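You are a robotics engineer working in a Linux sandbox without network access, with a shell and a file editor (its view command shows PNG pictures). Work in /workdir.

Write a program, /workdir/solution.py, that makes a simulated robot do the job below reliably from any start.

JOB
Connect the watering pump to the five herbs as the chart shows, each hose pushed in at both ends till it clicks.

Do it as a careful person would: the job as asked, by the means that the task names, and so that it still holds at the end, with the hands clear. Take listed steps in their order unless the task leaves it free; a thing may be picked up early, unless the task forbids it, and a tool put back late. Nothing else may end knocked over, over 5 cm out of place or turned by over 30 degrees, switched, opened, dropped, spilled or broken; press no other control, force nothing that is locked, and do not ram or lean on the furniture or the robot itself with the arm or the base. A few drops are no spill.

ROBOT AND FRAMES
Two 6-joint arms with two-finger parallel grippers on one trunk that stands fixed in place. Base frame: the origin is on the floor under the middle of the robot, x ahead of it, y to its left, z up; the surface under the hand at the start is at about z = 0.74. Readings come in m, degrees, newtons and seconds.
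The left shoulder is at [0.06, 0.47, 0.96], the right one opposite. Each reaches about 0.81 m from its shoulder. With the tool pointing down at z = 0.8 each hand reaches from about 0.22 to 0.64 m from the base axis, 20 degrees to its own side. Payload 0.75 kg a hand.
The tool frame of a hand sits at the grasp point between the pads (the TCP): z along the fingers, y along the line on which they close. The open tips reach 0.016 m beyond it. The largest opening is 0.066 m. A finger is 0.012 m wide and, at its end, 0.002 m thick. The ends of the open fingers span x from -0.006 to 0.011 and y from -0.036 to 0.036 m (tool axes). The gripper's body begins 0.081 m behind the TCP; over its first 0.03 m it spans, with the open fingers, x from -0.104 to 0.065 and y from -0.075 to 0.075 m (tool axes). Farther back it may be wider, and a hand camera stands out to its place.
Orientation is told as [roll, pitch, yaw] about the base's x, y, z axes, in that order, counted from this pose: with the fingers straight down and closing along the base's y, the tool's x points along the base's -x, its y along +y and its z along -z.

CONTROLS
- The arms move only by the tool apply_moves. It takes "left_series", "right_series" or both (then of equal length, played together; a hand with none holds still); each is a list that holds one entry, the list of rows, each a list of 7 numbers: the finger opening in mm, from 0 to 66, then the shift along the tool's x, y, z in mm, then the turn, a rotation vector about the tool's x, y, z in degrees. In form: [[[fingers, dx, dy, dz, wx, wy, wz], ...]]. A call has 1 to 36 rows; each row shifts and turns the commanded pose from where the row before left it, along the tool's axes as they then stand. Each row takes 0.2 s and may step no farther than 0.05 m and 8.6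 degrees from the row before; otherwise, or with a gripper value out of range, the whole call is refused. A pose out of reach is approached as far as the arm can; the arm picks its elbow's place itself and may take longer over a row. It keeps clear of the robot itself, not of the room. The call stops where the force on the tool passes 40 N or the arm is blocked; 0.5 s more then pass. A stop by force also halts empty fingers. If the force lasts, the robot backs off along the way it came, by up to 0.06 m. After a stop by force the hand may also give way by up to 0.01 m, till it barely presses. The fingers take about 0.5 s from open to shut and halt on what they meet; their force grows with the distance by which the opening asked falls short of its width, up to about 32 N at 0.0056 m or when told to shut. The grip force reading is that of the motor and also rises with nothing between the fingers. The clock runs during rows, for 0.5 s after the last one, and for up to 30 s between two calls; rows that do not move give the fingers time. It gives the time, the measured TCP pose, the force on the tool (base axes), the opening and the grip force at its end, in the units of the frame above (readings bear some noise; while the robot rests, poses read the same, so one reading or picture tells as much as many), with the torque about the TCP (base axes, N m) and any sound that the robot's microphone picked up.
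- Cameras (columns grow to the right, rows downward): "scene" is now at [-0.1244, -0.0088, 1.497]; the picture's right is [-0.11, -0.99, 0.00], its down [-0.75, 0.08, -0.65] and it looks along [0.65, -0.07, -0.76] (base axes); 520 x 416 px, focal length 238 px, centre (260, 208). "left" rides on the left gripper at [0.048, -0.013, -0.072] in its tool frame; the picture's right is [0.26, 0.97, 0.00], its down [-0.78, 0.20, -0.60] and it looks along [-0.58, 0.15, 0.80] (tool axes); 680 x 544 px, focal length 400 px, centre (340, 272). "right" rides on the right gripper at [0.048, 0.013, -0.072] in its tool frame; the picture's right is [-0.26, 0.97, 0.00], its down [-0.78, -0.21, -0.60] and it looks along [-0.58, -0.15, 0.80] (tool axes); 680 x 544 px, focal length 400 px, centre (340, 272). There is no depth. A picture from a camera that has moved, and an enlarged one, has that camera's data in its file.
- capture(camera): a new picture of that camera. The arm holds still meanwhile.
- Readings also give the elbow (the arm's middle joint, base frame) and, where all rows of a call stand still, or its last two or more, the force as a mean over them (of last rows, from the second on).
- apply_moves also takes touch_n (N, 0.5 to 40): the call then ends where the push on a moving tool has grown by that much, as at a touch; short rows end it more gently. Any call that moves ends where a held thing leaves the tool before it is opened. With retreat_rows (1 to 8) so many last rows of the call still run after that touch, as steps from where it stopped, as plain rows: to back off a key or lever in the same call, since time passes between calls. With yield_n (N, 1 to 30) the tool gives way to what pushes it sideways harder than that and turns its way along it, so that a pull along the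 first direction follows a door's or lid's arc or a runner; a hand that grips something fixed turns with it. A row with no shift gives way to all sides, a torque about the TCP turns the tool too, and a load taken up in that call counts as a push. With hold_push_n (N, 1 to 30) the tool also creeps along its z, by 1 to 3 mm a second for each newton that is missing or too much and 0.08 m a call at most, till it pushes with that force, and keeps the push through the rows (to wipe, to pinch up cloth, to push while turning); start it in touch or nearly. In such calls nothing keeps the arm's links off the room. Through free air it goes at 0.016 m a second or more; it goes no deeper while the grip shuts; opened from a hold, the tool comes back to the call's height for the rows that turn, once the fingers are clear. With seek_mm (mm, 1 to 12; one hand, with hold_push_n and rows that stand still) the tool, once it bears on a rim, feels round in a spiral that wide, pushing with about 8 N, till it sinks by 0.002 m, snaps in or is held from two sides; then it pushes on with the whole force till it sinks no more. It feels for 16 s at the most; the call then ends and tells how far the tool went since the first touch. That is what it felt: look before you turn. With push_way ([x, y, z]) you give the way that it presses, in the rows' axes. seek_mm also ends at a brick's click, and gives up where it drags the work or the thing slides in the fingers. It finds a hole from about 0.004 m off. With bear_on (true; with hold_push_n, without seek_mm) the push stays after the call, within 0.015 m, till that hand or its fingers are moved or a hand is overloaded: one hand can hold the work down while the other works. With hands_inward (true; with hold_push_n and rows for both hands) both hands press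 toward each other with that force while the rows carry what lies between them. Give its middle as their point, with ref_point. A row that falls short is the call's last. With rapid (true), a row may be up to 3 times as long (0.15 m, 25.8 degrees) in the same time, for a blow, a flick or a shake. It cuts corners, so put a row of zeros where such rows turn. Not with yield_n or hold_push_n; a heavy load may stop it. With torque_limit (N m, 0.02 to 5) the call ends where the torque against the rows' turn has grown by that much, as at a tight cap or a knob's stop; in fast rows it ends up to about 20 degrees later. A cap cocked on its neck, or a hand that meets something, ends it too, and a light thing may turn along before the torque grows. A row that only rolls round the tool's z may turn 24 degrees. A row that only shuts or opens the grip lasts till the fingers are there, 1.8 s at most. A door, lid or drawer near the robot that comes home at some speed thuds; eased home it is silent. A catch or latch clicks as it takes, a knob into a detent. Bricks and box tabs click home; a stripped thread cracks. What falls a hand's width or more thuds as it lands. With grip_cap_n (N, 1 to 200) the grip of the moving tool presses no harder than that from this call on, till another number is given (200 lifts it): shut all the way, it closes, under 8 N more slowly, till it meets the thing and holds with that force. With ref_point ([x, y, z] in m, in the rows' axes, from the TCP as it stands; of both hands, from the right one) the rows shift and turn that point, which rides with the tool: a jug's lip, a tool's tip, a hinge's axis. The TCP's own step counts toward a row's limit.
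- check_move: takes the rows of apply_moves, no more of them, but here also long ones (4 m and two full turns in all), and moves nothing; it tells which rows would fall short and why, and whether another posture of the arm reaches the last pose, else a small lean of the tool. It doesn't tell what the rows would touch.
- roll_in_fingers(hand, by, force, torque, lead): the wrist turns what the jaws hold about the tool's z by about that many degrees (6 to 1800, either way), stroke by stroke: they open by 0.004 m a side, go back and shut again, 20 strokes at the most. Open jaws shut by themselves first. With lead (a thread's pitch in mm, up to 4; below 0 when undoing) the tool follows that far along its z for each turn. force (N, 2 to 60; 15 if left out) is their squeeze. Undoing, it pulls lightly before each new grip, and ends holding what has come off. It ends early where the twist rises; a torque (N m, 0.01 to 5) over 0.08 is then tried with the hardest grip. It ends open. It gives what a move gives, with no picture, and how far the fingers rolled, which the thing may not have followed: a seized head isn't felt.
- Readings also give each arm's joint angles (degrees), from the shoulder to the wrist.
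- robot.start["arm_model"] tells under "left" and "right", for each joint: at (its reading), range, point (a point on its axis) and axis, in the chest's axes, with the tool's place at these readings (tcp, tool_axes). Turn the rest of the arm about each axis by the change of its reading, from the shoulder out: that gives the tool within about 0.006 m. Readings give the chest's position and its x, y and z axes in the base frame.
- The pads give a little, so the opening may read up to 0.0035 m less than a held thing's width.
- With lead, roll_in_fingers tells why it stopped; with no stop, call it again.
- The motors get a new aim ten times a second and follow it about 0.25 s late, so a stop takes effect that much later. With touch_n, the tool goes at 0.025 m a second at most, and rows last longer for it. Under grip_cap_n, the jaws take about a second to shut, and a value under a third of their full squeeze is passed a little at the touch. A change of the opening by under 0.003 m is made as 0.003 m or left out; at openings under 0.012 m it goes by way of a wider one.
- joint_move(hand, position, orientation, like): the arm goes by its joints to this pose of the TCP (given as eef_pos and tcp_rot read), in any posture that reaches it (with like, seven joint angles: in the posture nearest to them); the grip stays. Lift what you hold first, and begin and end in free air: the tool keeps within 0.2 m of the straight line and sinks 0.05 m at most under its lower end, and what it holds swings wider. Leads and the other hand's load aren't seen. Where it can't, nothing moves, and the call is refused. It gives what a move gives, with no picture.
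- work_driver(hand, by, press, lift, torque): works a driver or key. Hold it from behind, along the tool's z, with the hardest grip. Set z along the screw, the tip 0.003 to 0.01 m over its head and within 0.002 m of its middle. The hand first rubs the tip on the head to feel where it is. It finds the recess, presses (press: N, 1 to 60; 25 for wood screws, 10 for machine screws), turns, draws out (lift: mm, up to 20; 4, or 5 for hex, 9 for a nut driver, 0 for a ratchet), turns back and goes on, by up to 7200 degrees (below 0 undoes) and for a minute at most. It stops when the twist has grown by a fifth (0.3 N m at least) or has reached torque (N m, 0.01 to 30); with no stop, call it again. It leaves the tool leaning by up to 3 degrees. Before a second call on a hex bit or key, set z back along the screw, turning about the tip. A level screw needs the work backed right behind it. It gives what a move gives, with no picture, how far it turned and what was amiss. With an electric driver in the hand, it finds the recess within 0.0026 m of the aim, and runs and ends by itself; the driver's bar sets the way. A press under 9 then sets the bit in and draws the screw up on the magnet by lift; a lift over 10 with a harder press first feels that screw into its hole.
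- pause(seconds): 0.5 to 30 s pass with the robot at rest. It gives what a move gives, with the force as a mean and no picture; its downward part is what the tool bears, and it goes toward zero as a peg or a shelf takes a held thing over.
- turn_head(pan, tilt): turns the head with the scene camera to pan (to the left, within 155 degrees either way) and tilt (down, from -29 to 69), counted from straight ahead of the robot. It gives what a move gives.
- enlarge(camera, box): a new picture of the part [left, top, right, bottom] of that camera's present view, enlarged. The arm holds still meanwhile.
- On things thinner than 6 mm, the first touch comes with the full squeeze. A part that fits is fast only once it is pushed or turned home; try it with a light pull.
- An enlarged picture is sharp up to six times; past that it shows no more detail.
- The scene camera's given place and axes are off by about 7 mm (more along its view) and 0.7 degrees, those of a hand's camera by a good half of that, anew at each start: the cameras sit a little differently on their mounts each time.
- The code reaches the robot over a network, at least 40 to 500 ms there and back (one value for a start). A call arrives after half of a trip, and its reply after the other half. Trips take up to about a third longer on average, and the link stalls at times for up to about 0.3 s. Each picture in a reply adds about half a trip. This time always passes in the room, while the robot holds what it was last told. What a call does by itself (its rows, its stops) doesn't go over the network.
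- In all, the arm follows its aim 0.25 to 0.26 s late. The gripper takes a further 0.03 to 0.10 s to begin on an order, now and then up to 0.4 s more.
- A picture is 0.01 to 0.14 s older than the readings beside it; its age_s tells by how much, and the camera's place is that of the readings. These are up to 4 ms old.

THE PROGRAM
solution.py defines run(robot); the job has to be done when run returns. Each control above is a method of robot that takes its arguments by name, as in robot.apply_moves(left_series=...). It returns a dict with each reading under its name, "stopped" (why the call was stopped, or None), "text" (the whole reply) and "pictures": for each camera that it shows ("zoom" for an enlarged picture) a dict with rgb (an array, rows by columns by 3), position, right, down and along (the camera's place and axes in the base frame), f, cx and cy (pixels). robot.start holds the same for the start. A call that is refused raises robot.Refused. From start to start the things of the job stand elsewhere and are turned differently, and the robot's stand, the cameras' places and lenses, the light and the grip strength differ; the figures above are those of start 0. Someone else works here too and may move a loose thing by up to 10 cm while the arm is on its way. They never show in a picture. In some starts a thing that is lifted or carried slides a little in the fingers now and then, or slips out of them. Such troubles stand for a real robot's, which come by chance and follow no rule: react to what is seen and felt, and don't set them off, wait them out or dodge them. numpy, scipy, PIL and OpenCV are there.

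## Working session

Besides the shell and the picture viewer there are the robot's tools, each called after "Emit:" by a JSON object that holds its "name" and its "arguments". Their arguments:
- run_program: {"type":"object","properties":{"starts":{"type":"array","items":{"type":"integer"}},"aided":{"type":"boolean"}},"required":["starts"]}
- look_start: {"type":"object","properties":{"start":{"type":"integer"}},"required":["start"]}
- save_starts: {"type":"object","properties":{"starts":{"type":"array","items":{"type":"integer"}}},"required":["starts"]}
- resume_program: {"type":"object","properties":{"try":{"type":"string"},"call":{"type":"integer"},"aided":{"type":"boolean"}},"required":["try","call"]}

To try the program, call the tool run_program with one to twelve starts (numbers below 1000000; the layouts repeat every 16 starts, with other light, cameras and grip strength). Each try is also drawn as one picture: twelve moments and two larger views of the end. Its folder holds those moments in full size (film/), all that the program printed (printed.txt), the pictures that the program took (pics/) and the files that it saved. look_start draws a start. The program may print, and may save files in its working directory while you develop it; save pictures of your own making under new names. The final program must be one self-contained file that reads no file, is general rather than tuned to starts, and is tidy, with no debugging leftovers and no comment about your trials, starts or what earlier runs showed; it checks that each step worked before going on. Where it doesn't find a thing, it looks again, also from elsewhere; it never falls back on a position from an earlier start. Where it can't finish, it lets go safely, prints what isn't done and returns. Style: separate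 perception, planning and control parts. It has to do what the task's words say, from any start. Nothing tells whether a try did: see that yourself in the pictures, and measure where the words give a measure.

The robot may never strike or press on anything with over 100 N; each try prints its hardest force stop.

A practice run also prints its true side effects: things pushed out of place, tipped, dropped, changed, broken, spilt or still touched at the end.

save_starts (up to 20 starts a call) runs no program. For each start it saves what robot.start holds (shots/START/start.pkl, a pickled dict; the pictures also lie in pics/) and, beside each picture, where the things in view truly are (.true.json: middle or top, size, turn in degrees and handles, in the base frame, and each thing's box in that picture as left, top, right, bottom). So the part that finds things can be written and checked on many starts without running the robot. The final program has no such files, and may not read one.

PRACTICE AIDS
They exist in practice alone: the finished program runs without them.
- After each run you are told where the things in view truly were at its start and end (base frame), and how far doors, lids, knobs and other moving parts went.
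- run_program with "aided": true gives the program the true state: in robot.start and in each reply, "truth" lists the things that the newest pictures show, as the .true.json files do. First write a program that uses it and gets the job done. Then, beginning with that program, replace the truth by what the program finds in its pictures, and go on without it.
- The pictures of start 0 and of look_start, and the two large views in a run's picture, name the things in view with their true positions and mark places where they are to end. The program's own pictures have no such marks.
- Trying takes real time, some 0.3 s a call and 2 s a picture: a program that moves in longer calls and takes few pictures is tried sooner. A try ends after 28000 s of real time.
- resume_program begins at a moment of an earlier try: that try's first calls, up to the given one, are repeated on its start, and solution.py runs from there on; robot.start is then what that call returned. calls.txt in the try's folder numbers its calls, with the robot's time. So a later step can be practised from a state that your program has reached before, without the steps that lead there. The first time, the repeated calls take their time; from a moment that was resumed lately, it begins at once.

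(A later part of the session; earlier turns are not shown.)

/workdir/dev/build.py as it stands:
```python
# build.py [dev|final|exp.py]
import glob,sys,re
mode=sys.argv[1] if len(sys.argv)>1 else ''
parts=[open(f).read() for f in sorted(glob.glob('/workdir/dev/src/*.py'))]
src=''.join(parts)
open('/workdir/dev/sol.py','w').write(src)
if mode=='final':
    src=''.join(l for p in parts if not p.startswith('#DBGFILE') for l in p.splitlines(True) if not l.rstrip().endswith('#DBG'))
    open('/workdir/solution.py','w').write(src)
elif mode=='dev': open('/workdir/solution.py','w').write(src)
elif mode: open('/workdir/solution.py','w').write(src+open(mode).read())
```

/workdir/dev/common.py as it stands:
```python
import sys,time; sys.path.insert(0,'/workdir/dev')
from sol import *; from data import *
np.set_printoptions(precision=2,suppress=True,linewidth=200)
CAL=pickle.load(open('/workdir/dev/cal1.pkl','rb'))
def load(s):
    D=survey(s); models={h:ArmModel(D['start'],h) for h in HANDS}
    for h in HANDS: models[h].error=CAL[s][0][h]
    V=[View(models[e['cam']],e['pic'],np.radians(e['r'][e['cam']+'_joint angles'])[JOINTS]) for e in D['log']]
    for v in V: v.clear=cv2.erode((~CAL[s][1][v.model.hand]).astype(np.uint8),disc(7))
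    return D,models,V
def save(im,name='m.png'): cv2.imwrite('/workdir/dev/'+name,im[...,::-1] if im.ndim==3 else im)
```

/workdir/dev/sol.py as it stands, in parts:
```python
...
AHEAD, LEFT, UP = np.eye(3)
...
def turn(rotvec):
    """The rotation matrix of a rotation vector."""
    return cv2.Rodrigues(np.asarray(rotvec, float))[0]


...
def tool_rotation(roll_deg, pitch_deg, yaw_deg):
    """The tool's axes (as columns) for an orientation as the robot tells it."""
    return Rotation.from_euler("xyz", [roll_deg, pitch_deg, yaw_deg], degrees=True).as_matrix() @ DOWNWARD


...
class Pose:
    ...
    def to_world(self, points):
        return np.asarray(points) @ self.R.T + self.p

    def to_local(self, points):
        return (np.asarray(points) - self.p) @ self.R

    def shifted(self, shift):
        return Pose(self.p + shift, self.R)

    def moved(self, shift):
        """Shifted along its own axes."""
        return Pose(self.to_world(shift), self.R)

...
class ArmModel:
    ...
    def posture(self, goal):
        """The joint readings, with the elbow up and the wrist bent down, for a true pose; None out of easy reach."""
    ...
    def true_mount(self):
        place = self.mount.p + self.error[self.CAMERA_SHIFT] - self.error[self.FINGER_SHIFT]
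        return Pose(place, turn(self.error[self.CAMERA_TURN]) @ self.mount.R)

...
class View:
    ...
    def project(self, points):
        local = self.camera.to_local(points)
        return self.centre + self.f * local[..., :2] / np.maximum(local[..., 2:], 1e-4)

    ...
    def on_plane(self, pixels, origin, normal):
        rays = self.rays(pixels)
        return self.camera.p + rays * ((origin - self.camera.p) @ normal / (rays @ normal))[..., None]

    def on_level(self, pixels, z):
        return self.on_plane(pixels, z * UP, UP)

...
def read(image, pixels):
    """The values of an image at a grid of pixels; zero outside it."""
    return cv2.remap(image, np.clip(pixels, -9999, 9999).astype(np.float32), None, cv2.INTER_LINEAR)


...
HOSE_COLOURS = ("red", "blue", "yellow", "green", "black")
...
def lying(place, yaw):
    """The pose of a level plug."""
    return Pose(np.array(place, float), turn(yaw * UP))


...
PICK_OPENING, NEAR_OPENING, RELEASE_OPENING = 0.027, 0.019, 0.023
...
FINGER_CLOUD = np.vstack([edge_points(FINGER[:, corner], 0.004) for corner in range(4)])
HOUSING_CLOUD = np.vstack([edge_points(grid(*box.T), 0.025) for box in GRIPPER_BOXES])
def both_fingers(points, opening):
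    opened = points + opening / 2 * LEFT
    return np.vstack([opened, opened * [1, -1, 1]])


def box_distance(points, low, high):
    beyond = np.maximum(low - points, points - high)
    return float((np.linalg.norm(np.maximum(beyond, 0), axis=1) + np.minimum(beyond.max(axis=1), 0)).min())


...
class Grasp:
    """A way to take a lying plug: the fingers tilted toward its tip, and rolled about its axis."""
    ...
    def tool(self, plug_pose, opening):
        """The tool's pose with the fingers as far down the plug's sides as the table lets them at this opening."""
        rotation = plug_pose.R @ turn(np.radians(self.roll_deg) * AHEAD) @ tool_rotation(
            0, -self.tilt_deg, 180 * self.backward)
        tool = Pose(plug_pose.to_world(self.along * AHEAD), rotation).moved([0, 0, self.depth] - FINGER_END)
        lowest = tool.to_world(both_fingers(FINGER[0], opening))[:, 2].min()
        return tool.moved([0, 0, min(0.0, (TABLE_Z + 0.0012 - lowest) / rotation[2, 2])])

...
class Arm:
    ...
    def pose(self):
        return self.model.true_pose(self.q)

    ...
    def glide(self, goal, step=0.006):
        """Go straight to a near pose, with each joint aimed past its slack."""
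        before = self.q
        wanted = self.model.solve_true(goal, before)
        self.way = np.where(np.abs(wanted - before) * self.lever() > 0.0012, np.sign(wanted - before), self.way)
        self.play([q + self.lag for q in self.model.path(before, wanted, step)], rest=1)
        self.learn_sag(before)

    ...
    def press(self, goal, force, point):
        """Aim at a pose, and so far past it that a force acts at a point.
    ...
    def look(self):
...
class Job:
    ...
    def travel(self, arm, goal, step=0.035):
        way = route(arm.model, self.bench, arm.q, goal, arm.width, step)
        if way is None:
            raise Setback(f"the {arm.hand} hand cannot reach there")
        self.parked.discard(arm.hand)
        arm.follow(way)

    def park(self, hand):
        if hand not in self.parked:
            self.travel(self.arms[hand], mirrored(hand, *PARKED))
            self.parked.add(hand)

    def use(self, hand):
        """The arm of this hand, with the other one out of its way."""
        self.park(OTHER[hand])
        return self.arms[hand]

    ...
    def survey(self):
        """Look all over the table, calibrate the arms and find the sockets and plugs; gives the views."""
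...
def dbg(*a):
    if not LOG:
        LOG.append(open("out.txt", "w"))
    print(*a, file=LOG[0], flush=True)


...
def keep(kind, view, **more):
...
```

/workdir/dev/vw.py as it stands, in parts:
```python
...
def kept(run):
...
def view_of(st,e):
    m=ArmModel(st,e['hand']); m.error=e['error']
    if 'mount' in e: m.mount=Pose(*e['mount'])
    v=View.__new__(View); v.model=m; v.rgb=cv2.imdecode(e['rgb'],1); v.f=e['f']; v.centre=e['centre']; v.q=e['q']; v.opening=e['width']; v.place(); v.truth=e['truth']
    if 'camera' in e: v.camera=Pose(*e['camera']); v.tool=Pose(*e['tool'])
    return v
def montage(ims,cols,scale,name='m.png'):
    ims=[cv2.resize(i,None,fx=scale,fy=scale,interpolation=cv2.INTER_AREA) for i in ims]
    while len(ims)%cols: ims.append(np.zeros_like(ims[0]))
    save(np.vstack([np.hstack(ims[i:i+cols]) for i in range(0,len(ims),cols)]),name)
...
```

View /workdir/dev/m.png

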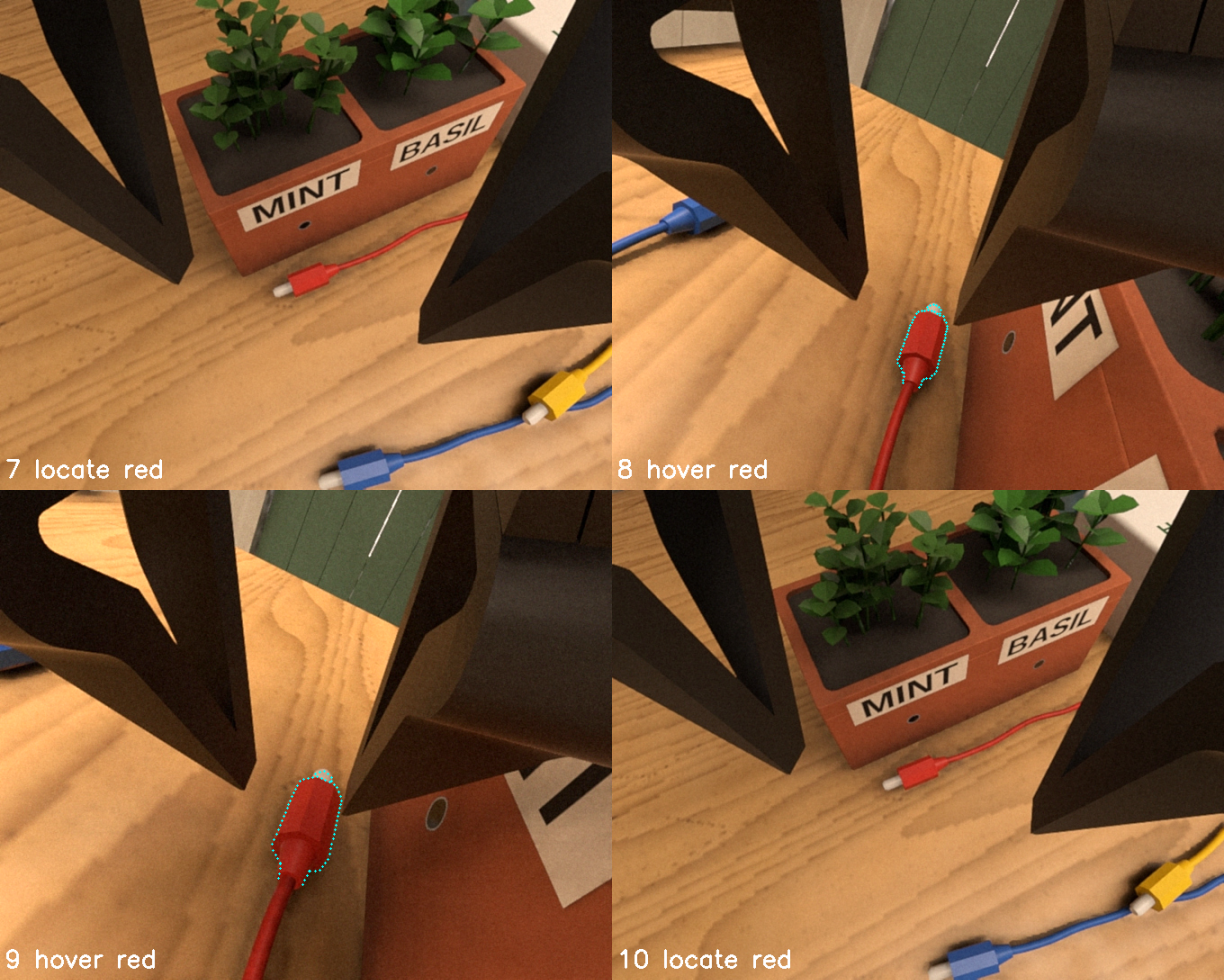

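```bash
cd /workdir/dev; python - <<'E'
import json,glob
t=json.load(open(glob.glob('/workdir/shots/15/pics/*scene*.true.json')[0]))
for x in (t if isinstance(t,list) else t.get('things',t)):
    if 'plug' not in x['name'] and 'hose' not in x['name']: print({k:v for k,v in x.items() if k!='box'})
E
grep -n -B3 -A6 "passed its limit" /workdir/runs/025_start15/calls.txt | head -40 | cut -c1-300; sed -n 100,104p /workdir/runs/025_start15/calls.txt | cut -c1-300
```

```text
100 151.3 s check_move
101 157.3 s apply_moves
102 157.4 s capture
103 159.0 s apply_moves
104 159.1 s capture
```

```bash
cd /workdir/dev; python - <<'E'
from vw import *
import json
sol.dbg=lambda *a: None
st,K=kept('025_start15')
print(set(t['name'] for t in K[7]['truth']))
# planter corner: triangulate top-left-front corner from views 7 and 10 and base corner
def px(u,v,ox,oy): # montage -> raw
    u=(u-ox)/0.9; v=(v-oy)/0.9
    return np.array([679-u,543-v])
v7,v10=view_of(st,K[7]),view_of(st,K[10])
for v,o,pts in ((v7,(0,0),[(213,203),(243,275),(525,85)]),(v10,(612,490),[(822,694),(851,766),(1130,579)])):
    base=v.on_level(px(*pts[1],*o),0.74)
    print('base',base*1000,'top',v.on_plane(px(*pts[0],*o),base,AHEAD)*1000,v.on_plane(px(*pts[2],*o),base,AHEAD)*1000)
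for n in (8,9):
    v=view_of(st,K[n]); print(n,v.tool.p*1000, Pose(*K[n]['plug']).p*1000)
plug=Pose(*K[9]['plug']); g=Grasp('left',22,-18); tool=g.tool(plug,PICK_OPENING)
print(tool.p*1000)
for back in (0.024,0.015,0.009,0):
    t=tool.moved([0,0,-back])
    for name,P in (('finger',t.to_world(both_fingers(FINGER_CLOUD,PICK_OPENING))),('housing',t.to_world(HOUSING_CLOUD))):
        d=[box_distance(p[None],np.array([0.4758,0.1,0]),np.array([0.6,0.35,0.83])) for p in P]; i=np.argmin(d)
        print(back,name,'%.1f'%(d[i]*1000),P[i]*1000,t.to_local(P[i])*1000)
E
```

```text
{'black plug', 'black hose', 'red hose', 'blue hose', 'yellow plug', 'green hose', 'blue plug', 'yellow hose', 'red plug'}
base [478.   344.16 740.  ] top [478.   340.45 835.88] [478.   137.43 828.93]
base [480.31 344.77 740.  ] top [480.31 339.96 835.71] [480.31 134.69 826.45]
8 [424.17 261.88 819.56] [450.6 303.  748. ]
9 [435.19 291.47 782.54] [450.6 302.6 748. ]
[445.48 300.06 763.39]
0.024 finger 9.9 [465.92 250.09 828.15] [ 25.  -41.5 -45. ]
0.024 housing 26.6 [449.21 204.15 829.65] [ 66. -28. -68.]
0.015 finger 7.2 [468.64 253.35 820.21] [ 25.  -41.5 -45. ]
0.015 housing 20.8 [472.09 249.57 850.47] [ 18.   -54.29 -72.  ]
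0.009 finger 5.3 [470.46 255.52 814.92] [ 25.  -41.5 -45. ]
0.009 housing 15.3 [473.91 251.74 845.18] [ 18.   -54.29 -72.  ]
0 finger 2.6 [473.18 258.77 806.99] [ 25.  -41.5 -45. ]
0 housing 7.2 [476.63 255.   837.24] [ 18.   -54.29 -72.  ]
```

```bash
cd /workdir/dev; cat > exp_fing.py <<'E'


def run(robot):
    job = Job(robot)
    job.survey()
    left, right = job.arms["left"], job.arms["right"]
    job.park("right"); job.park("left")
    left.opening = 0.027
    job.travel(left, Pose(np.array([0.33, 0.10, 0.90]), tool_rotation(0, 0, 0)))
    out = []
    job.travel(right, Pose(np.array([0.33, -0.10, 0.99]), tool_rotation(50, -8, 0) @ turn(np.radians(-90) * UP)))
    for yaw in (0, 45, 90, -45, -90):
        job.travel(left, Pose(np.array([0.33, 0.10, 0.90]), tool_rotation(0, 0, yaw)))
        own = left.look()
        v = right.look()
        keep("other", v, other=left.pose, otherwidth=left.width)
E
python - <<'E'
from common import *
D,models,V=load(15)
m=models['right']
for r in (30,40,50,60):
  for s in (90,-90):
    T=Pose(np.array([0.33,-0.10,0.99]),tool_rotation(r,-8,0)@turn(np.radians(s)*UP))
    q=m.posture(T); c=T@m.true_mount()
    print(r,s,None if q is None else np.degrees(q).round(), c.p.round(3), c.R[:,2].round(2), c.to_local([0.33,0.1,0.94]).round(3))
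E
```

```text
30 90 [ 47.   4. 104.  23.  44. 126.] [ 0.33 -0.1   1.07] [-0.01 -0.1  -0.99] [-0.05 -0.2   0.11]
30 -90 [ 47.   4. 104.  23.  44. -54.] [ 0.31 -0.17  1.03] [ 0.2   0.9  -0.38] [0.04 0.02 0.28]
40 90 [ 43.   2. 111.  40.  38. 108.] [ 0.33 -0.11  1.07] [-0.01  0.07 -1.  ] [-0.04 -0.2   0.14]
40 -90 [ 43.   2. 111.  40.  37. -72.] [ 0.31 -0.18  1.01] [ 0.18  0.96 -0.22] [ 0.04 -0.01  0.28]
50 90 [ 40.   1. 117.  63.  35.  85.] [ 0.33 -0.12  1.07] [-0.01  0.24 -0.97] [-0.03 -0.18  0.18]
50 -90 [ 40.   1. 117.  63.  35. -94.] [ 0.32 -0.18  1.  ] [ 0.16  0.99 -0.05] [ 0.03 -0.05  0.28]
60 90 [ 37.   3. 121.  85.  39.  63.] [ 0.33 -0.14  1.06] [-0.02  0.4  -0.91] [-0.02 -0.17  0.21]
60 -90 [  37.    3.  121.   85.   39. -117.] [ 0.32 -0.18  0.98] [0.13 0.98 0.12] [ 0.02 -0.08  0.27]
```

```bash
cd /workdir/dev; sed -i 's/np.array(\[0.33, -0.10, 0.99\]), tool_rotation(50, -8, 0)/np.array([0.33, -0.08, 0.97]), tool_rotation(48, -4, 0)/' exp_fing.py; sed -i 's/np.array(\[0.33, 0.10, 0.90\])/np.array([0.34, 0.14, 0.90])/g' exp_fing.py; python build.py exp_fing.py
```

```text
(no output)
```

Emit:
{"name": "run_program", "arguments": {"starts": [15], "aided": true}}

```text
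start 15: the program ran to its end; ended at 103 s after 70 calls; force stops 0; side effects: none; picture: runs/026_start15/film.png
truly, at the start (base frame, m): red hose middle [0.446, 0.029, 0.743]; red plug middle [0.455, 0.307, 0.748], turned 37.0 degrees; red plug middle [0.452, -0.25, 0.748], turned 58.0 degrees; blue hose middle [0.282, 0.055, 0.743]; blue plug middle [0.337, 0.328, 0.748], turned 2.0 degrees; yellow hose middle [0.373, -0.065, 0.743]; yellow plug middle [0.322, 0.205, 0.751], turned 169.0 degrees; yellow plug middle [0.436, -0.33, 0.748], turned 7.0 degrees; black hose middle [0.396, -0.098, 0.744]; black plug middle [0.417, 0.179, 0.748], turned 111.0 degrees; black plug middle [0.375, -0.375, 0.748], turned -2.0 degrees; green hose middle [0.222, -0.062, 0.743]; green plug middle [0.199, 0.216, 0.748], turned 22.0 degrees
truly, at the end (base frame, m): red hose middle [0.446, 0.029, 0.743]; red plug middle [0.455, 0.307, 0.748], turned 37.0 degrees; red plug middle [0.452, -0.25, 0.748], turned 58.0 degrees; blue hose middle [0.282, 0.055, 0.743]; blue plug middle [0.337, 0.328, 0.748], turned 2.0 degrees; yellow hose middle [0.373, -0.065, 0.743]; yellow plug middle [0.322, 0.205, 0.751], turned 169.0 degrees; yellow plug middle [0.436, -0.33, 0.748], turned 7.0 degrees; black hose middle [0.396, -0.098, 0.744]; black plug middle [0.417, 0.179, 0.748], turned 111.0 degrees; black plug middle [0.375, -0.375, 0.748], turned -2.0 degrees; green hose middle [0.222, -0.062, 0.743]; green plug middle [0.199, 0.216, 0.748], turned 22.0 degrees
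```

```bash
cd /workdir/dev; cat > t38.py <<'E'
from vw import *
sol.dbg=lambda *a: None
st,K=kept('026_start15'); ims=[]
for n in (1,3,5):
    e=K[n]; v=view_of(st,e); T=Pose(*e['other']); S=3
    im=cv2.resize(np.clip(v.rgb*1.0,0,255).astype(np.uint8),None,fx=S,fy=S,interpolation=cv2.INTER_CUBIC)
    im=(255*(im/255.)**0.6).astype(np.uint8)
    for P,col in ((both_fingers(FINGER_CLOUD,e['otherwidth']),(0,255,255)),(HOUSING_CLOUD,(255,0,255))):
        for p in v.project(T.to_world(P)): cv2.circle(im,tuple(np.round((p+0.5)*S-0.5).astype(int)),2,col,-1)
    c=np.round(v.project(T.to_world([0,0,-0.06]))*S).astype(int)
    im=np.pad(im,((400,400),(400,400),(0,0)))[c[1]+400-330:c[1]+400+330,c[0]:c[0]+800]
    ims.append(np.ascontiguousarray(im[::-1,::-1]))
montage(ims,2,1.0)
E
python t38.py
```

```text
(no output)
```

View /workdir/dev/m.png

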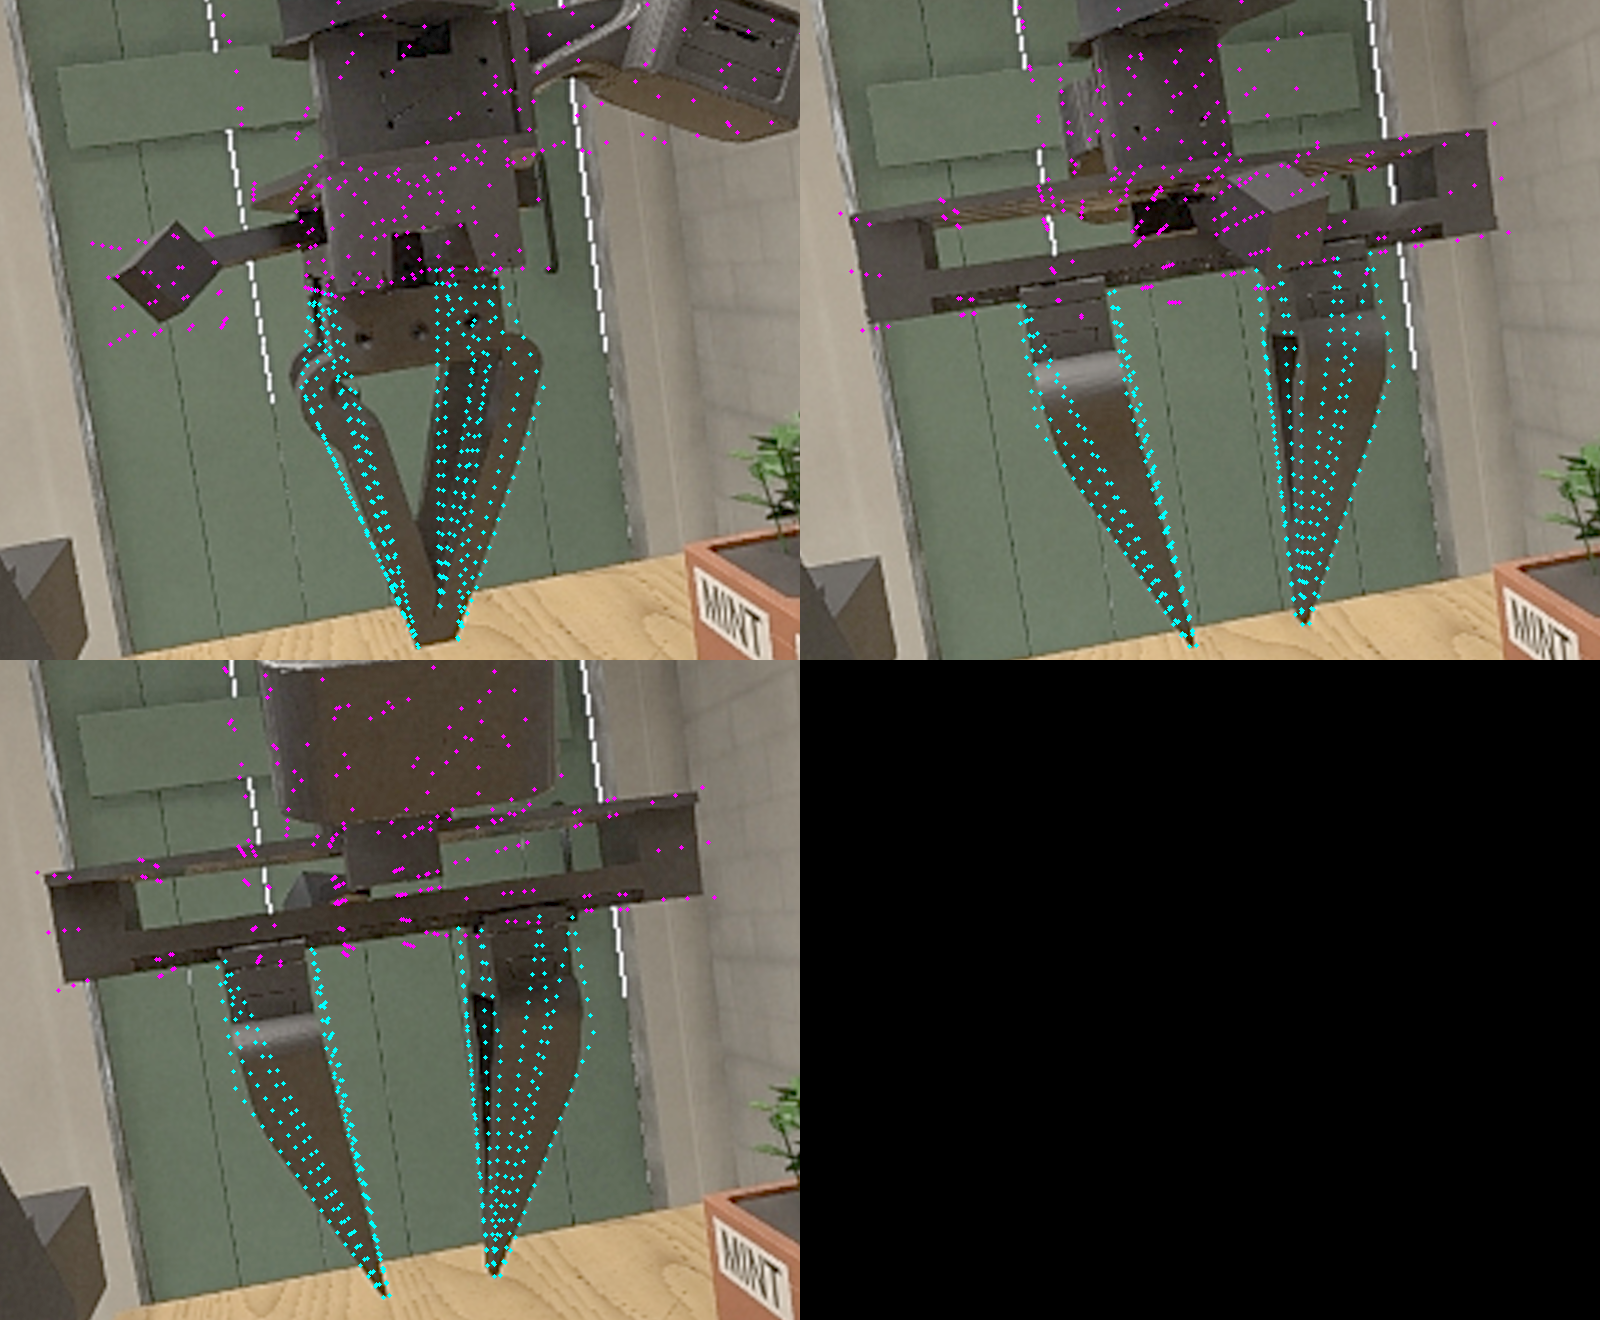

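```bash
cd /workdir/dev; cat > exp_probe.py <<'E'


def probe(job, arm, name, start, way, count, step=0.003):
    arm.opening = 0.027
    job.travel(arm, start.shifted(0.05 * UP - 0.02 * AHEAD))
    arm.glide(start.shifted(-0.01 * way)); arm.glide(start.shifted(-0.004 * way)); arm.glide(start)
    f0 = np.array(arm.reading["left_wrist_force"])
    dbg(name)
    for i in range(1, count):
        goal = start.shifted(i * step * way)
        try:
            arm.press(goal, np.zeros(3), goal.p)
        except Setback as s:
            dbg("stop", s); break
        f = np.array(arm.reading["left_wrist_force"]) - f0
        P = arm.pose
        gaps = [min(box_distance(k.pose.to_local(P.to_world(c)), np.array([0, -k.margin, -1]), np.array([.2, k.margin, .05])) for k in job.bench.herbs)
                for c in (both_fingers(FINGER_CLOUD, 0.027), HOUSING_CLOUD)]
        dbg(i, (P.p - goal.p) * 1000, f, "gaps", np.array(gaps) * 1000)
        if np.linalg.norm(f) > 16: break
    arm.glide(start); arm.glide(start.shifted(0.05 * UP - 0.02 * AHEAD), step=0.02)


def run(robot):
    job = Job(robot)
    job.survey()
    arm = job.use("left")
    mint = max(job.bench.herbs, key=lambda s: s.pose.p[1]).pose.p
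    x, y = mint[:2]
    probe(job, arm, "rail down at mint", Pose(np.array([x - 0.055, y, 0.80]), tool_rotation(0, 0, 90)), -UP, 15)
    probe(job, arm, "rail down between", Pose(np.array([x - 0.055, y - 0.05, 0.80]), tool_rotation(0, 0, 90)), -UP, 15)
    rolled = turn(np.radians(35) * -LEFT) @ tool_rotation(0, 0, 90)
    probe(job, arm, "tip to wall", Pose(np.array([x - 0.045, y - 0.05, 0.79]), rolled), AHEAD, 15)
    rolled = turn(np.radians(10) * -LEFT) @ tool_rotation(0, 0, 90)
    probe(job, arm, "bulge to wall", Pose(np.array([x - 0.05, y - 0.05, 0.785]), rolled), AHEAD, 15)
    tool = Grasp("left", 22, -18).tool(lying([x - 0.0252, y + 0.005, 0.748], np.radians(89)), PICK_OPENING)
    probe(job, arm, "as before", tool.moved([0, 0, -0.036]), tool.R[:, 2], 13)
E
python build.py exp_probe.py
```

```text
(no output)
```

Emit:
{"name": "run_program", "arguments": {"starts": [15], "aided": true}}

```text
start 15: the program crashed; ended at 95 s after 59 calls; force stops 2, the hardest at 42 N; side effects: none; picture: runs/027_start15/film.png
truly, at the start (base frame, m): red hose middle [0.446, 0.029, 0.743]; red plug middle [0.455, 0.307, 0.748], turned 37.0 degrees; red plug middle [0.452, -0.25, 0.748], turned 58.0 degrees; blue hose middle [0.282, 0.055, 0.743]; blue plug middle [0.337, 0.328, 0.748], turned 2.0 degrees; yellow hose middle [0.373, -0.065, 0.743]; yellow plug middle [0.322, 0.205, 0.751], turned 169.0 degrees; yellow plug middle [0.436, -0.33, 0.748], turned 7.0 degrees; black hose middle [0.396, -0.098, 0.744]; black plug middle [0.417, 0.179, 0.748], turned 111.0 degrees; black plug middle [0.375, -0.375, 0.748], turned -2.0 degrees; green hose middle [0.222, -0.062, 0.743]; green plug middle [0.199, 0.216, 0.748], turned 22.0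 degrees
truly, at the end (base frame, m): red hose middle [0.446, 0.029, 0.743]; red plug middle [0.455, 0.307, 0.748], turned 37.0 degrees; blue hose middle [0.282, 0.055, 0.743]; blue plug middle [0.337, 0.328, 0.748], turned 2.0 degrees; yellow hose middle [0.373, -0.065, 0.743]; yellow plug middle [0.322, 0.205, 0.751], turned 169.0 degrees; yellow plug middle [0.436, -0.33, 0.748], turned 7.0 degrees; black hose middle [0.396, -0.098, 0.744]; black plug middle [0.417, 0.179, 0.748], turned 111.0 degrees; black plug middle [0.375, -0.375, 0.748], turned -2.0 degrees; green hose middle [0.222, -0.062, 0.743]
Traceback (most recent call last):
  File "solution.py", line 1995, in run
    probe(job, arm, "rail down at mint", Pose(np.array([x - 0.055, y, 0.80]), tool_rotation(0, 0, 90)), -UP, 15)
    ~~~~~^^^^^^^^^^^^^^^^^^^^^^^^^^^^^^^^^^^^^^^^^^^^^^^^^^^^^^^^^^^^^^^^^^^^^^^^^^^^^^^^^^^^^^^^^^^^^^^^^^^^^^^
  File "solution.py", line 1986, in probe
    arm.glide(start); arm.glide(start.shifted(0.05 * UP - 0.02 * AHEAD), step=0.02)
    ~~~~~~~~~^^^^^^^
  File "solution.py", line 1435, in glide
    self.play([q + self.lag for q in self.model.path(before, wanted, step)], rest=1)
    ~~~~~~~~~^^^^^^^^^^^^^^^^^^^^^^^^^^^^^^^^^^^^^^^^^^^^^^^^^^^^^^^^^^^^^^^^^^^^^^^
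  File "solution.py", line 1388, in play
    raise Setback(f"the {self.hand} arm stopped: {self.reading['stopped']}")
<run_path>.Setback: the left arm stopped: stopped in row 5 (left hand): the force on the tool passed its limit at 42 N (the readings are from after the stop); the commanded pose is now the measured one
```

```bash
cat /workdir/runs/027_start15/out.txt | cut -c1-120 | sed 's/  */ /g'
```

```text
slack [0.73, 1.28, 1.48, 0.32, 0.02, 0.99]
slack [0.28, 1.18, 0.65, 0.53, 0.3, 0.12]
calibration 0.47 sockets 5 5
rail down at mint
stop the left arm stopped: stopped in row 3 (left hand): the force on the tool passed its limit at 41 N (the readings ar
```

```bash
cd /workdir/dev; cat > exp_probe.py <<'E'


def probe(job, arm, name, start, way, count, step=0.004):
    arm.opening = 0.027
    job.travel(arm, start.shifted(0.02 * UP - 0.01 * way))
    arm.glide(start.shifted(-0.01 * way)); arm.glide(start.shifted(-0.004 * way)); arm.glide(start)
    f0 = np.array(arm.reading["left_wrist_force"])
    out = []
    for i in range(1, count):
        goal = start.shifted(i * step * way)
        try:
            arm.press(goal, np.zeros(3), goal.p)
        except Setback as s:
            out.append("stop"); break
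        f = np.array(arm.reading["left_wrist_force"]) - f0
        P = arm.pose
        out.append("%s %s" % ((P.to_world([0, 0.075, -0.072]) - ORIGIN) * 1000, f))
        if np.linalg.norm(f) > 12: break
    dbg(name, len(out), count - 1, out[-3:])
    arm.glide(start, step=0.02)


def run(robot):
    global ORIGIN
    job = Job(robot)
    job.survey()
    arm = job.use("left")
    mint = max(job.bench.herbs, key=lambda s: s.pose.p[1]).pose.p
    x, y = mint[:2]
    ORIGIN = np.array([x, y, 0])
    R = tool_rotation(0, 0, -90)
    for name, dx, dy in (("mint 21", 0.021, 0), ("mint 8", 0.008, 0), ("between 21", 0.021, -0.05), ("basil 21", 0.021, -0.1), ("pump 21", 0.021, -0.29)):
        probe(job, arm, name, Pose(np.array([x - 0.075 + dx, y + dy, 0.88]), R), -UP, 31)
    for name, z, dy in (("side mint", 0.85, 0), ("side mint", 0.875, 0), ("side mint", 0.9, 0), ("side basil", 0.85, -0.1), ("side between", 0.85, -0.05), ("side pump", 0.85, -0.29)):
        probe(job, arm, name, Pose(np.array([x - 0.09, y + dy, z - 0.072]), R), AHEAD, 16)
E
python build.py exp_probe.py
```

```text
(no output)
```

Emit:
{"name": "run_program", "arguments": {"starts": [15], "aided": true}}

```text
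start 15: the program crashed; ended at 205 s after 156 calls; force stops 0; side effects: none; picture: runs/028_start15/film.png
truly, at the start (base frame, m): red hose middle [0.446, 0.029, 0.743]; red plug middle [0.455, 0.307, 0.748], turned 37.0 degrees; red plug middle [0.452, -0.25, 0.748], turned 58.0 degrees; blue hose middle [0.282, 0.055, 0.743]; blue plug middle [0.337, 0.328, 0.748], turned 2.0 degrees; yellow hose middle [0.373, -0.065, 0.743]; yellow plug middle [0.322, 0.205, 0.751], turned 169.0 degrees; yellow plug middle [0.436, -0.33, 0.748], turned 7.0 degrees; black hose middle [0.396, -0.098, 0.744]; black plug middle [0.417, 0.179, 0.748], turned 111.0 degrees; black plug middle [0.375, -0.375, 0.748], turned -2.0 degrees; green hose middle [0.222, -0.062, 0.743]; green plug middle [0.199, 0.216, 0.748], turned 22.0 degrees
truly, at the end (base frame, m): red hose middle [0.446, 0.029, 0.743]; red plug middle [0.455, 0.307, 0.748], turned 37.0 degrees; blue hose middle [0.282, 0.055, 0.743]; blue plug middle [0.337, 0.328, 0.748], turned 2.0 degrees; yellow hose middle [0.373, -0.065, 0.743]; yellow plug middle [0.322, 0.205, 0.751], turned 169.0 degrees; yellow plug middle [0.436, -0.33, 0.748], turned 7.0 degrees; black hose middle [0.396, -0.098, 0.744]; black plug middle [0.417, 0.179, 0.748], turned 111.0 degrees; black plug middle [0.375, -0.375, 0.748], turned -2.0 degrees; green hose middle [0.222, -0.062, 0.743]
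Traceback (most recent call last):
  File "solution.py", line 1998, in run
    probe(job, arm, name, Pose(np.array([x - 0.075 + dx, y + dy, 0.88]), R), -UP, 31)
    ~~~~~^^^^^^^^^^^^^^^^^^^^^^^^^^^^^^^^^^^^^^^^^^^^^^^^^^^^^^^^^^^^^^^^^^^^^^^^^^^^
  File "solution.py", line 1970, in probe
    job.travel(arm, start.shifted(0.02 * UP - 0.01 * way))
    ~~~~~~~~~~^^^^^^^^^^^^^^^^^^^^^^^^^^^^^^^^^^^^^^^^^^^^
  File "solution.py", line 1519, in travel
    raise Setback(f"the {arm.hand} hand cannot reach there")
<run_path>.Setback: the left hand cannot reach there
```

```bash
cat /workdir/runs/028_start15/out.txt | sed 's/  */ /g'
```

```text
slack [0.77, 1.31, 1.25, 0.09, 0.01, 0.93]
slack [0.29, 1.17, 0.65, 0.78, 0.46, 0.27]
calibration 0.47 sockets 5 5
mint 21 21 30 ['[ 21.9 1.2 874.8] [ 0. 1.1 -0.5]', '[ 22.6 1.6 873.8] [-3.4 2.9 7.2]', '[ 23. 1.4 873.5] [-8.5 5. 10.4]']
mint 8 22 30 ['[ 9.6 1. 872.8] [ 0.5 -0.2 -0.3]', '[ 10.2 0.8 868.9] [-1.8 1.2 2.6]', '[ 10.4 0.8 868.8] [-9.7 4. 8.6]']
between 21 19 30 ['[ 21.6 -47.9 886.3] [-0.3 0.4 4.2]', '[ 22. -48. 886.] [-4.4 1.5 9.6]', '[ 23. -48.2 886.3] [-8.8 4.3 15.6]']
basil 21 21 30 ['[ 19.9 -101.2 877.8] [-0.7 1.2 1.3]', '[ 20.2 -101.3 876.3] [-2.8 1.8 4.6]', '[ 20.9 -102.1 876.4] [-4.8 2.9 10.7]']
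```

```bash
cd /workdir/dev; python - <<'E'
s=open('exp_probe.py').read()
i=s.index('    for name, dx, dy in')
s=s[:i]+'''    R = tool_rotation(0, 0, 90)
    todo = [("pump 21", Pose(np.array([x - 0.075 + 0.021, y - 0.24, 0.84]), R), -UP, 22)]
    todo += [(name, Pose(np.array([x - 0.105, y + dy, z - 0.072]), R), AHEAD, 18) for name, z, dy in (("side mint", 0.835, 0), ("side mint", 0.86, 0), ("side mint", 0.885, 0), ("side mint", 0.91, 0), ("side between", 0.86, -0.05), ("side pump", 0.85, -0.24))]
    for name, pose, way, n in todo:
        try:
            probe(job, arm, name, pose, way, n)
        except Setback as s:
            dbg(name, s)
'''
s=s.replace("[0, 0.075, -0.072]","[0, -0.075, -0.072]")
open('exp_probe.py','w').write(s)
E
python build.py exp_probe.py
```

```text
(no output)
```

Emit:
{"name": "run_program", "arguments": {"starts": [15], "aided": true}}

```text
start 15: the program ran to its end; ended at 267 s after 203 calls; force stops 0; side effects: none; picture: runs/029_start15/film.png
truly, at the start (base frame, m): red hose middle [0.446, 0.029, 0.743]; red plug middle [0.455, 0.307, 0.748], turned 37.0 degrees; red plug middle [0.452, -0.25, 0.748], turned 58.0 degrees; blue hose middle [0.282, 0.055, 0.743]; blue plug middle [0.337, 0.328, 0.748], turned 2.0 degrees; yellow hose middle [0.373, -0.065, 0.743]; yellow plug middle [0.322, 0.205, 0.751], turned 169.0 degrees; yellow plug middle [0.436, -0.33, 0.748], turned 7.0 degrees; black hose middle [0.396, -0.098, 0.744]; black plug middle [0.417, 0.179, 0.748], turned 111.0 degrees; black plug middle [0.375, -0.375, 0.748], turned -2.0 degrees; green hose middle [0.222, -0.062, 0.743]; green plug middle [0.199, 0.216, 0.748], turned 22.0 degrees
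truly, at the end (base frame, m): red hose middle [0.446, 0.029, 0.743]; red plug middle [0.457, 0.307, 0.748], turned -2.0 degrees; blue hose middle [0.282, 0.055, 0.743]; blue plug middle [0.337, 0.328, 0.748], turned 2.0 degrees; yellow hose middle [0.373, -0.065, 0.743]; yellow plug middle [0.322, 0.205, 0.751], turned 169.0 degrees; yellow plug middle [0.436, -0.33, 0.748], turned 7.0 degrees; black hose middle [0.396, -0.098, 0.744]; black plug middle [0.417, 0.179, 0.748], turned -4.0 degrees; black plug middle [0.375, -0.375, 0.748], turned -5.0 degrees; green hose middle [0.222, -0.062, 0.743]
```

```bash
cat /workdir/runs/029_start15/out.txt | sed 's/  */ /g'
```

```text
slack [0.88, 1.29, 1.36, 0.16, -0.03, 1.0]
slack [0.39, 1.12, 0.68, 0.41, 0.38, 0.24]
calibration 0.46 sockets 5 5
pump 21 21 21 ['[ 17.6 -239.8 834.3] [-1.6 4.1 0.1]', '[ 17.5 -239.5 829.3] [-3.1 5.5 1.3]', '[ 17.4 -239.6 828.2] [-4.9 7.1 4.7]']
side mint 16 17 ['[ 26.7 0.7 834.4] [-1.3 0.6 1.9]', '[ 29. 0.7 833.9] [-9.2 1.6 5.2]', '[ 29.2 0.6 833.6] [-17.5 6.7 10.6]']
side mint 13 17 ['[ 15.1 0.4 860.7] [0. 0.4 0.7]', '[ 15.3 0.7 860.6] [-9.2 2.5 4.7]', '[ 15.6 0.3 860.6] [-19.1 7.5 9.4]']
side mint 17 17 ['[ 28.9 1.9 884.1] [-0.1 -0.4 0.2]', '[ 33.5 1.7 884.1] [-0.1 -2.2 0. ]', '[ 35.5 1.1 884. ] [-8. 1.9 3. ]']
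side mint 17 17 ['[ 28.6 1.9 907.4] [-0.4 -1.1 1.7]', '[ 33.5 2.7 908.7] [-0.5 -0.1 0.7]', '[ 36.9 2.5 907.9] [-1.4 0.1 0.6]']
side between 14 17 ['[ 14.7 -47.8 857.6] [-5.2 2.8 0.4]', '[ 16.5 -48.6 856. ] [-7.3 3.5 1.2]', '[ 17.1 -48.8 855.8] [-18.5 6.8 6. ]']
side pump 17 17 ['[ 28.7 -235.4 845.2] [-7.3 6.9 1.1]', '[ 32.3 -235.6 845.4] [-7.1 6.6 -0.1]', '[ 35.8 -236. 845.7] [-8.1 7.5 0.9]']
```

```bash
cd /workdir/dev; sed -n 1,30p src/40_sockets.py; grep -n "margin\|MARGIN" src/40_sockets.py src/55_chart.py; python - <<'E'
from common import *
L=pickle.load(open('layouts.pkl','rb'))
for s in range(16):
    fx=0.53 if s in (1,5,14) else 0.48; out=[]
    for c in HOSE_COLOURS:
        P=[(p,y) for k,p,y in L[s][1] if k==c]
        if any(p[0]<0.225 or fx-p[0]<0.04 for p,y in P): out.append(c[:3]+' '+' '.join('(%d,%d,%d°)'%(p[0]*1e3,p[1]*1e3,np.degrees(y)) for p,y in P))
    print(s,' | '.join(out))
E
```

```text
# ================================================== perception: sockets

@dataclass(eq=False)
class Socket:
    """A hole in a front that goes on for a margin to each side; its pose is that of its mouth, with x inward."""
    pose: Pose
    margin: float = PLANTER_MARGIN

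    def plug_pose(self, depth, roll=0.0):
        """Where a plug stands with its tip this deep in the hole."""
        return self.pose @ Pose((depth - TIP_END) * AHEAD, turn(roll * AHEAD))

    def patch(self, rise, size, pixel):
        """A part of the front, with its middle this far over the hole."""
        corner = self.pose.to_world([0, size[0] / 2, rise + size[1] / 2])
        return Sheet(corner, -self.pose.R[:, 1], -UP, size, pixel)


def dark_spots(view):
    """The pixels of the round dark spots that would be of a socket's size at a socket's height."""
    level = np.log(cv2.GaussianBlur(view.rgb[..., 0].astype(np.float32), (0, 0), 0.8) + 8.0)
    depth = cv2.morphologyEx(level, cv2.MORPH_BLACKHAT, disc(31))
    parts, _ = ndimage.label(depth > 0.45)
    spots = []
    for index, box in enumerate(ndimage.find_objects(parts), 1):
        part = parts[box] == index
        core = ndimage.binary_fill_holes(part & (depth[box] > 0.55 * depth[box][part].max()))
        pixels = np.argwhere(core)[:, ::-1] + [box[1].start, box[0].start]
src/40_sockets.py:7:    """A hole in a front that goes on for a margin to each side; its pose is that of its mouth, with x inward."""
src/40_sockets.py:9:    margin: float = PLANTER_MARGIN
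src/40_sockets.py:50:def row_of_sockets(places, margin):
src/40_sockets.py:54:    return [Socket(Pose(place, turn(yaw_of(inward) * UP)), margin) for place in sorted(places, key=lambda p: -p[1])]
src/40_sockets.py:85:    outlets = row_of_sockets(row, PUMP_MARGIN)
src/40_sockets.py:90:        herbs += row_of_sockets(group, PLANTER_MARGIN) if len(group) > 1 else [Socket(Pose(group[0], outlets[0].pose.R))]
src/40_sockets.py:100:    inner, outer = (ring(0.0, SOCKET_R + margin, 32) for margin in (-0.0006, 0.0006))
0 red (348,321,84°) (442,-215,-91°) | blu (212,318,92°) (227,-236,-88°)
1 
2 blu (203,322,92°) (215,-231,-94°)
3 blu (211,200,91°) (218,-354,-90°) | bla (453,255,88°) (427,-299,-92°)
4 red (438,221,91°) (449,-333,-90°) | blu (223,205,91°) (234,-350,-90°) | gre (222,373,94°) (250,-181,-87°)
5 bla (500,266,77°) (388,-276,-102°)
6 
7 blu (213,70,93°) (222,-484,-90°)
8 blu (218,144,101°) (322,-399,-80°) | bla (461,150,83°) (392,-399,-96°)
9 blu (215,153,96°) (269,-399,-84°) | bla (313,326,103°) (442,-210,-83°)
10 red (336,364,99°) (455,-169,-88°) | yel (458,119,84°) (362,-422,-96°)
11 
12 red (446,255,91°) (450,-298,-90°) | yel (213,326,101°) (311,-219,-79°)
13 blu (198,86,90°) (201,-467,-90°)
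14 gre (491,263,90°) (395,-275,-88°)
15 red (450,303,87°) (448,-251,-84°) | blu (331,324,79°) (218,-218,-105°) | gre (193,212,95°) (240,-340,-87°)
```

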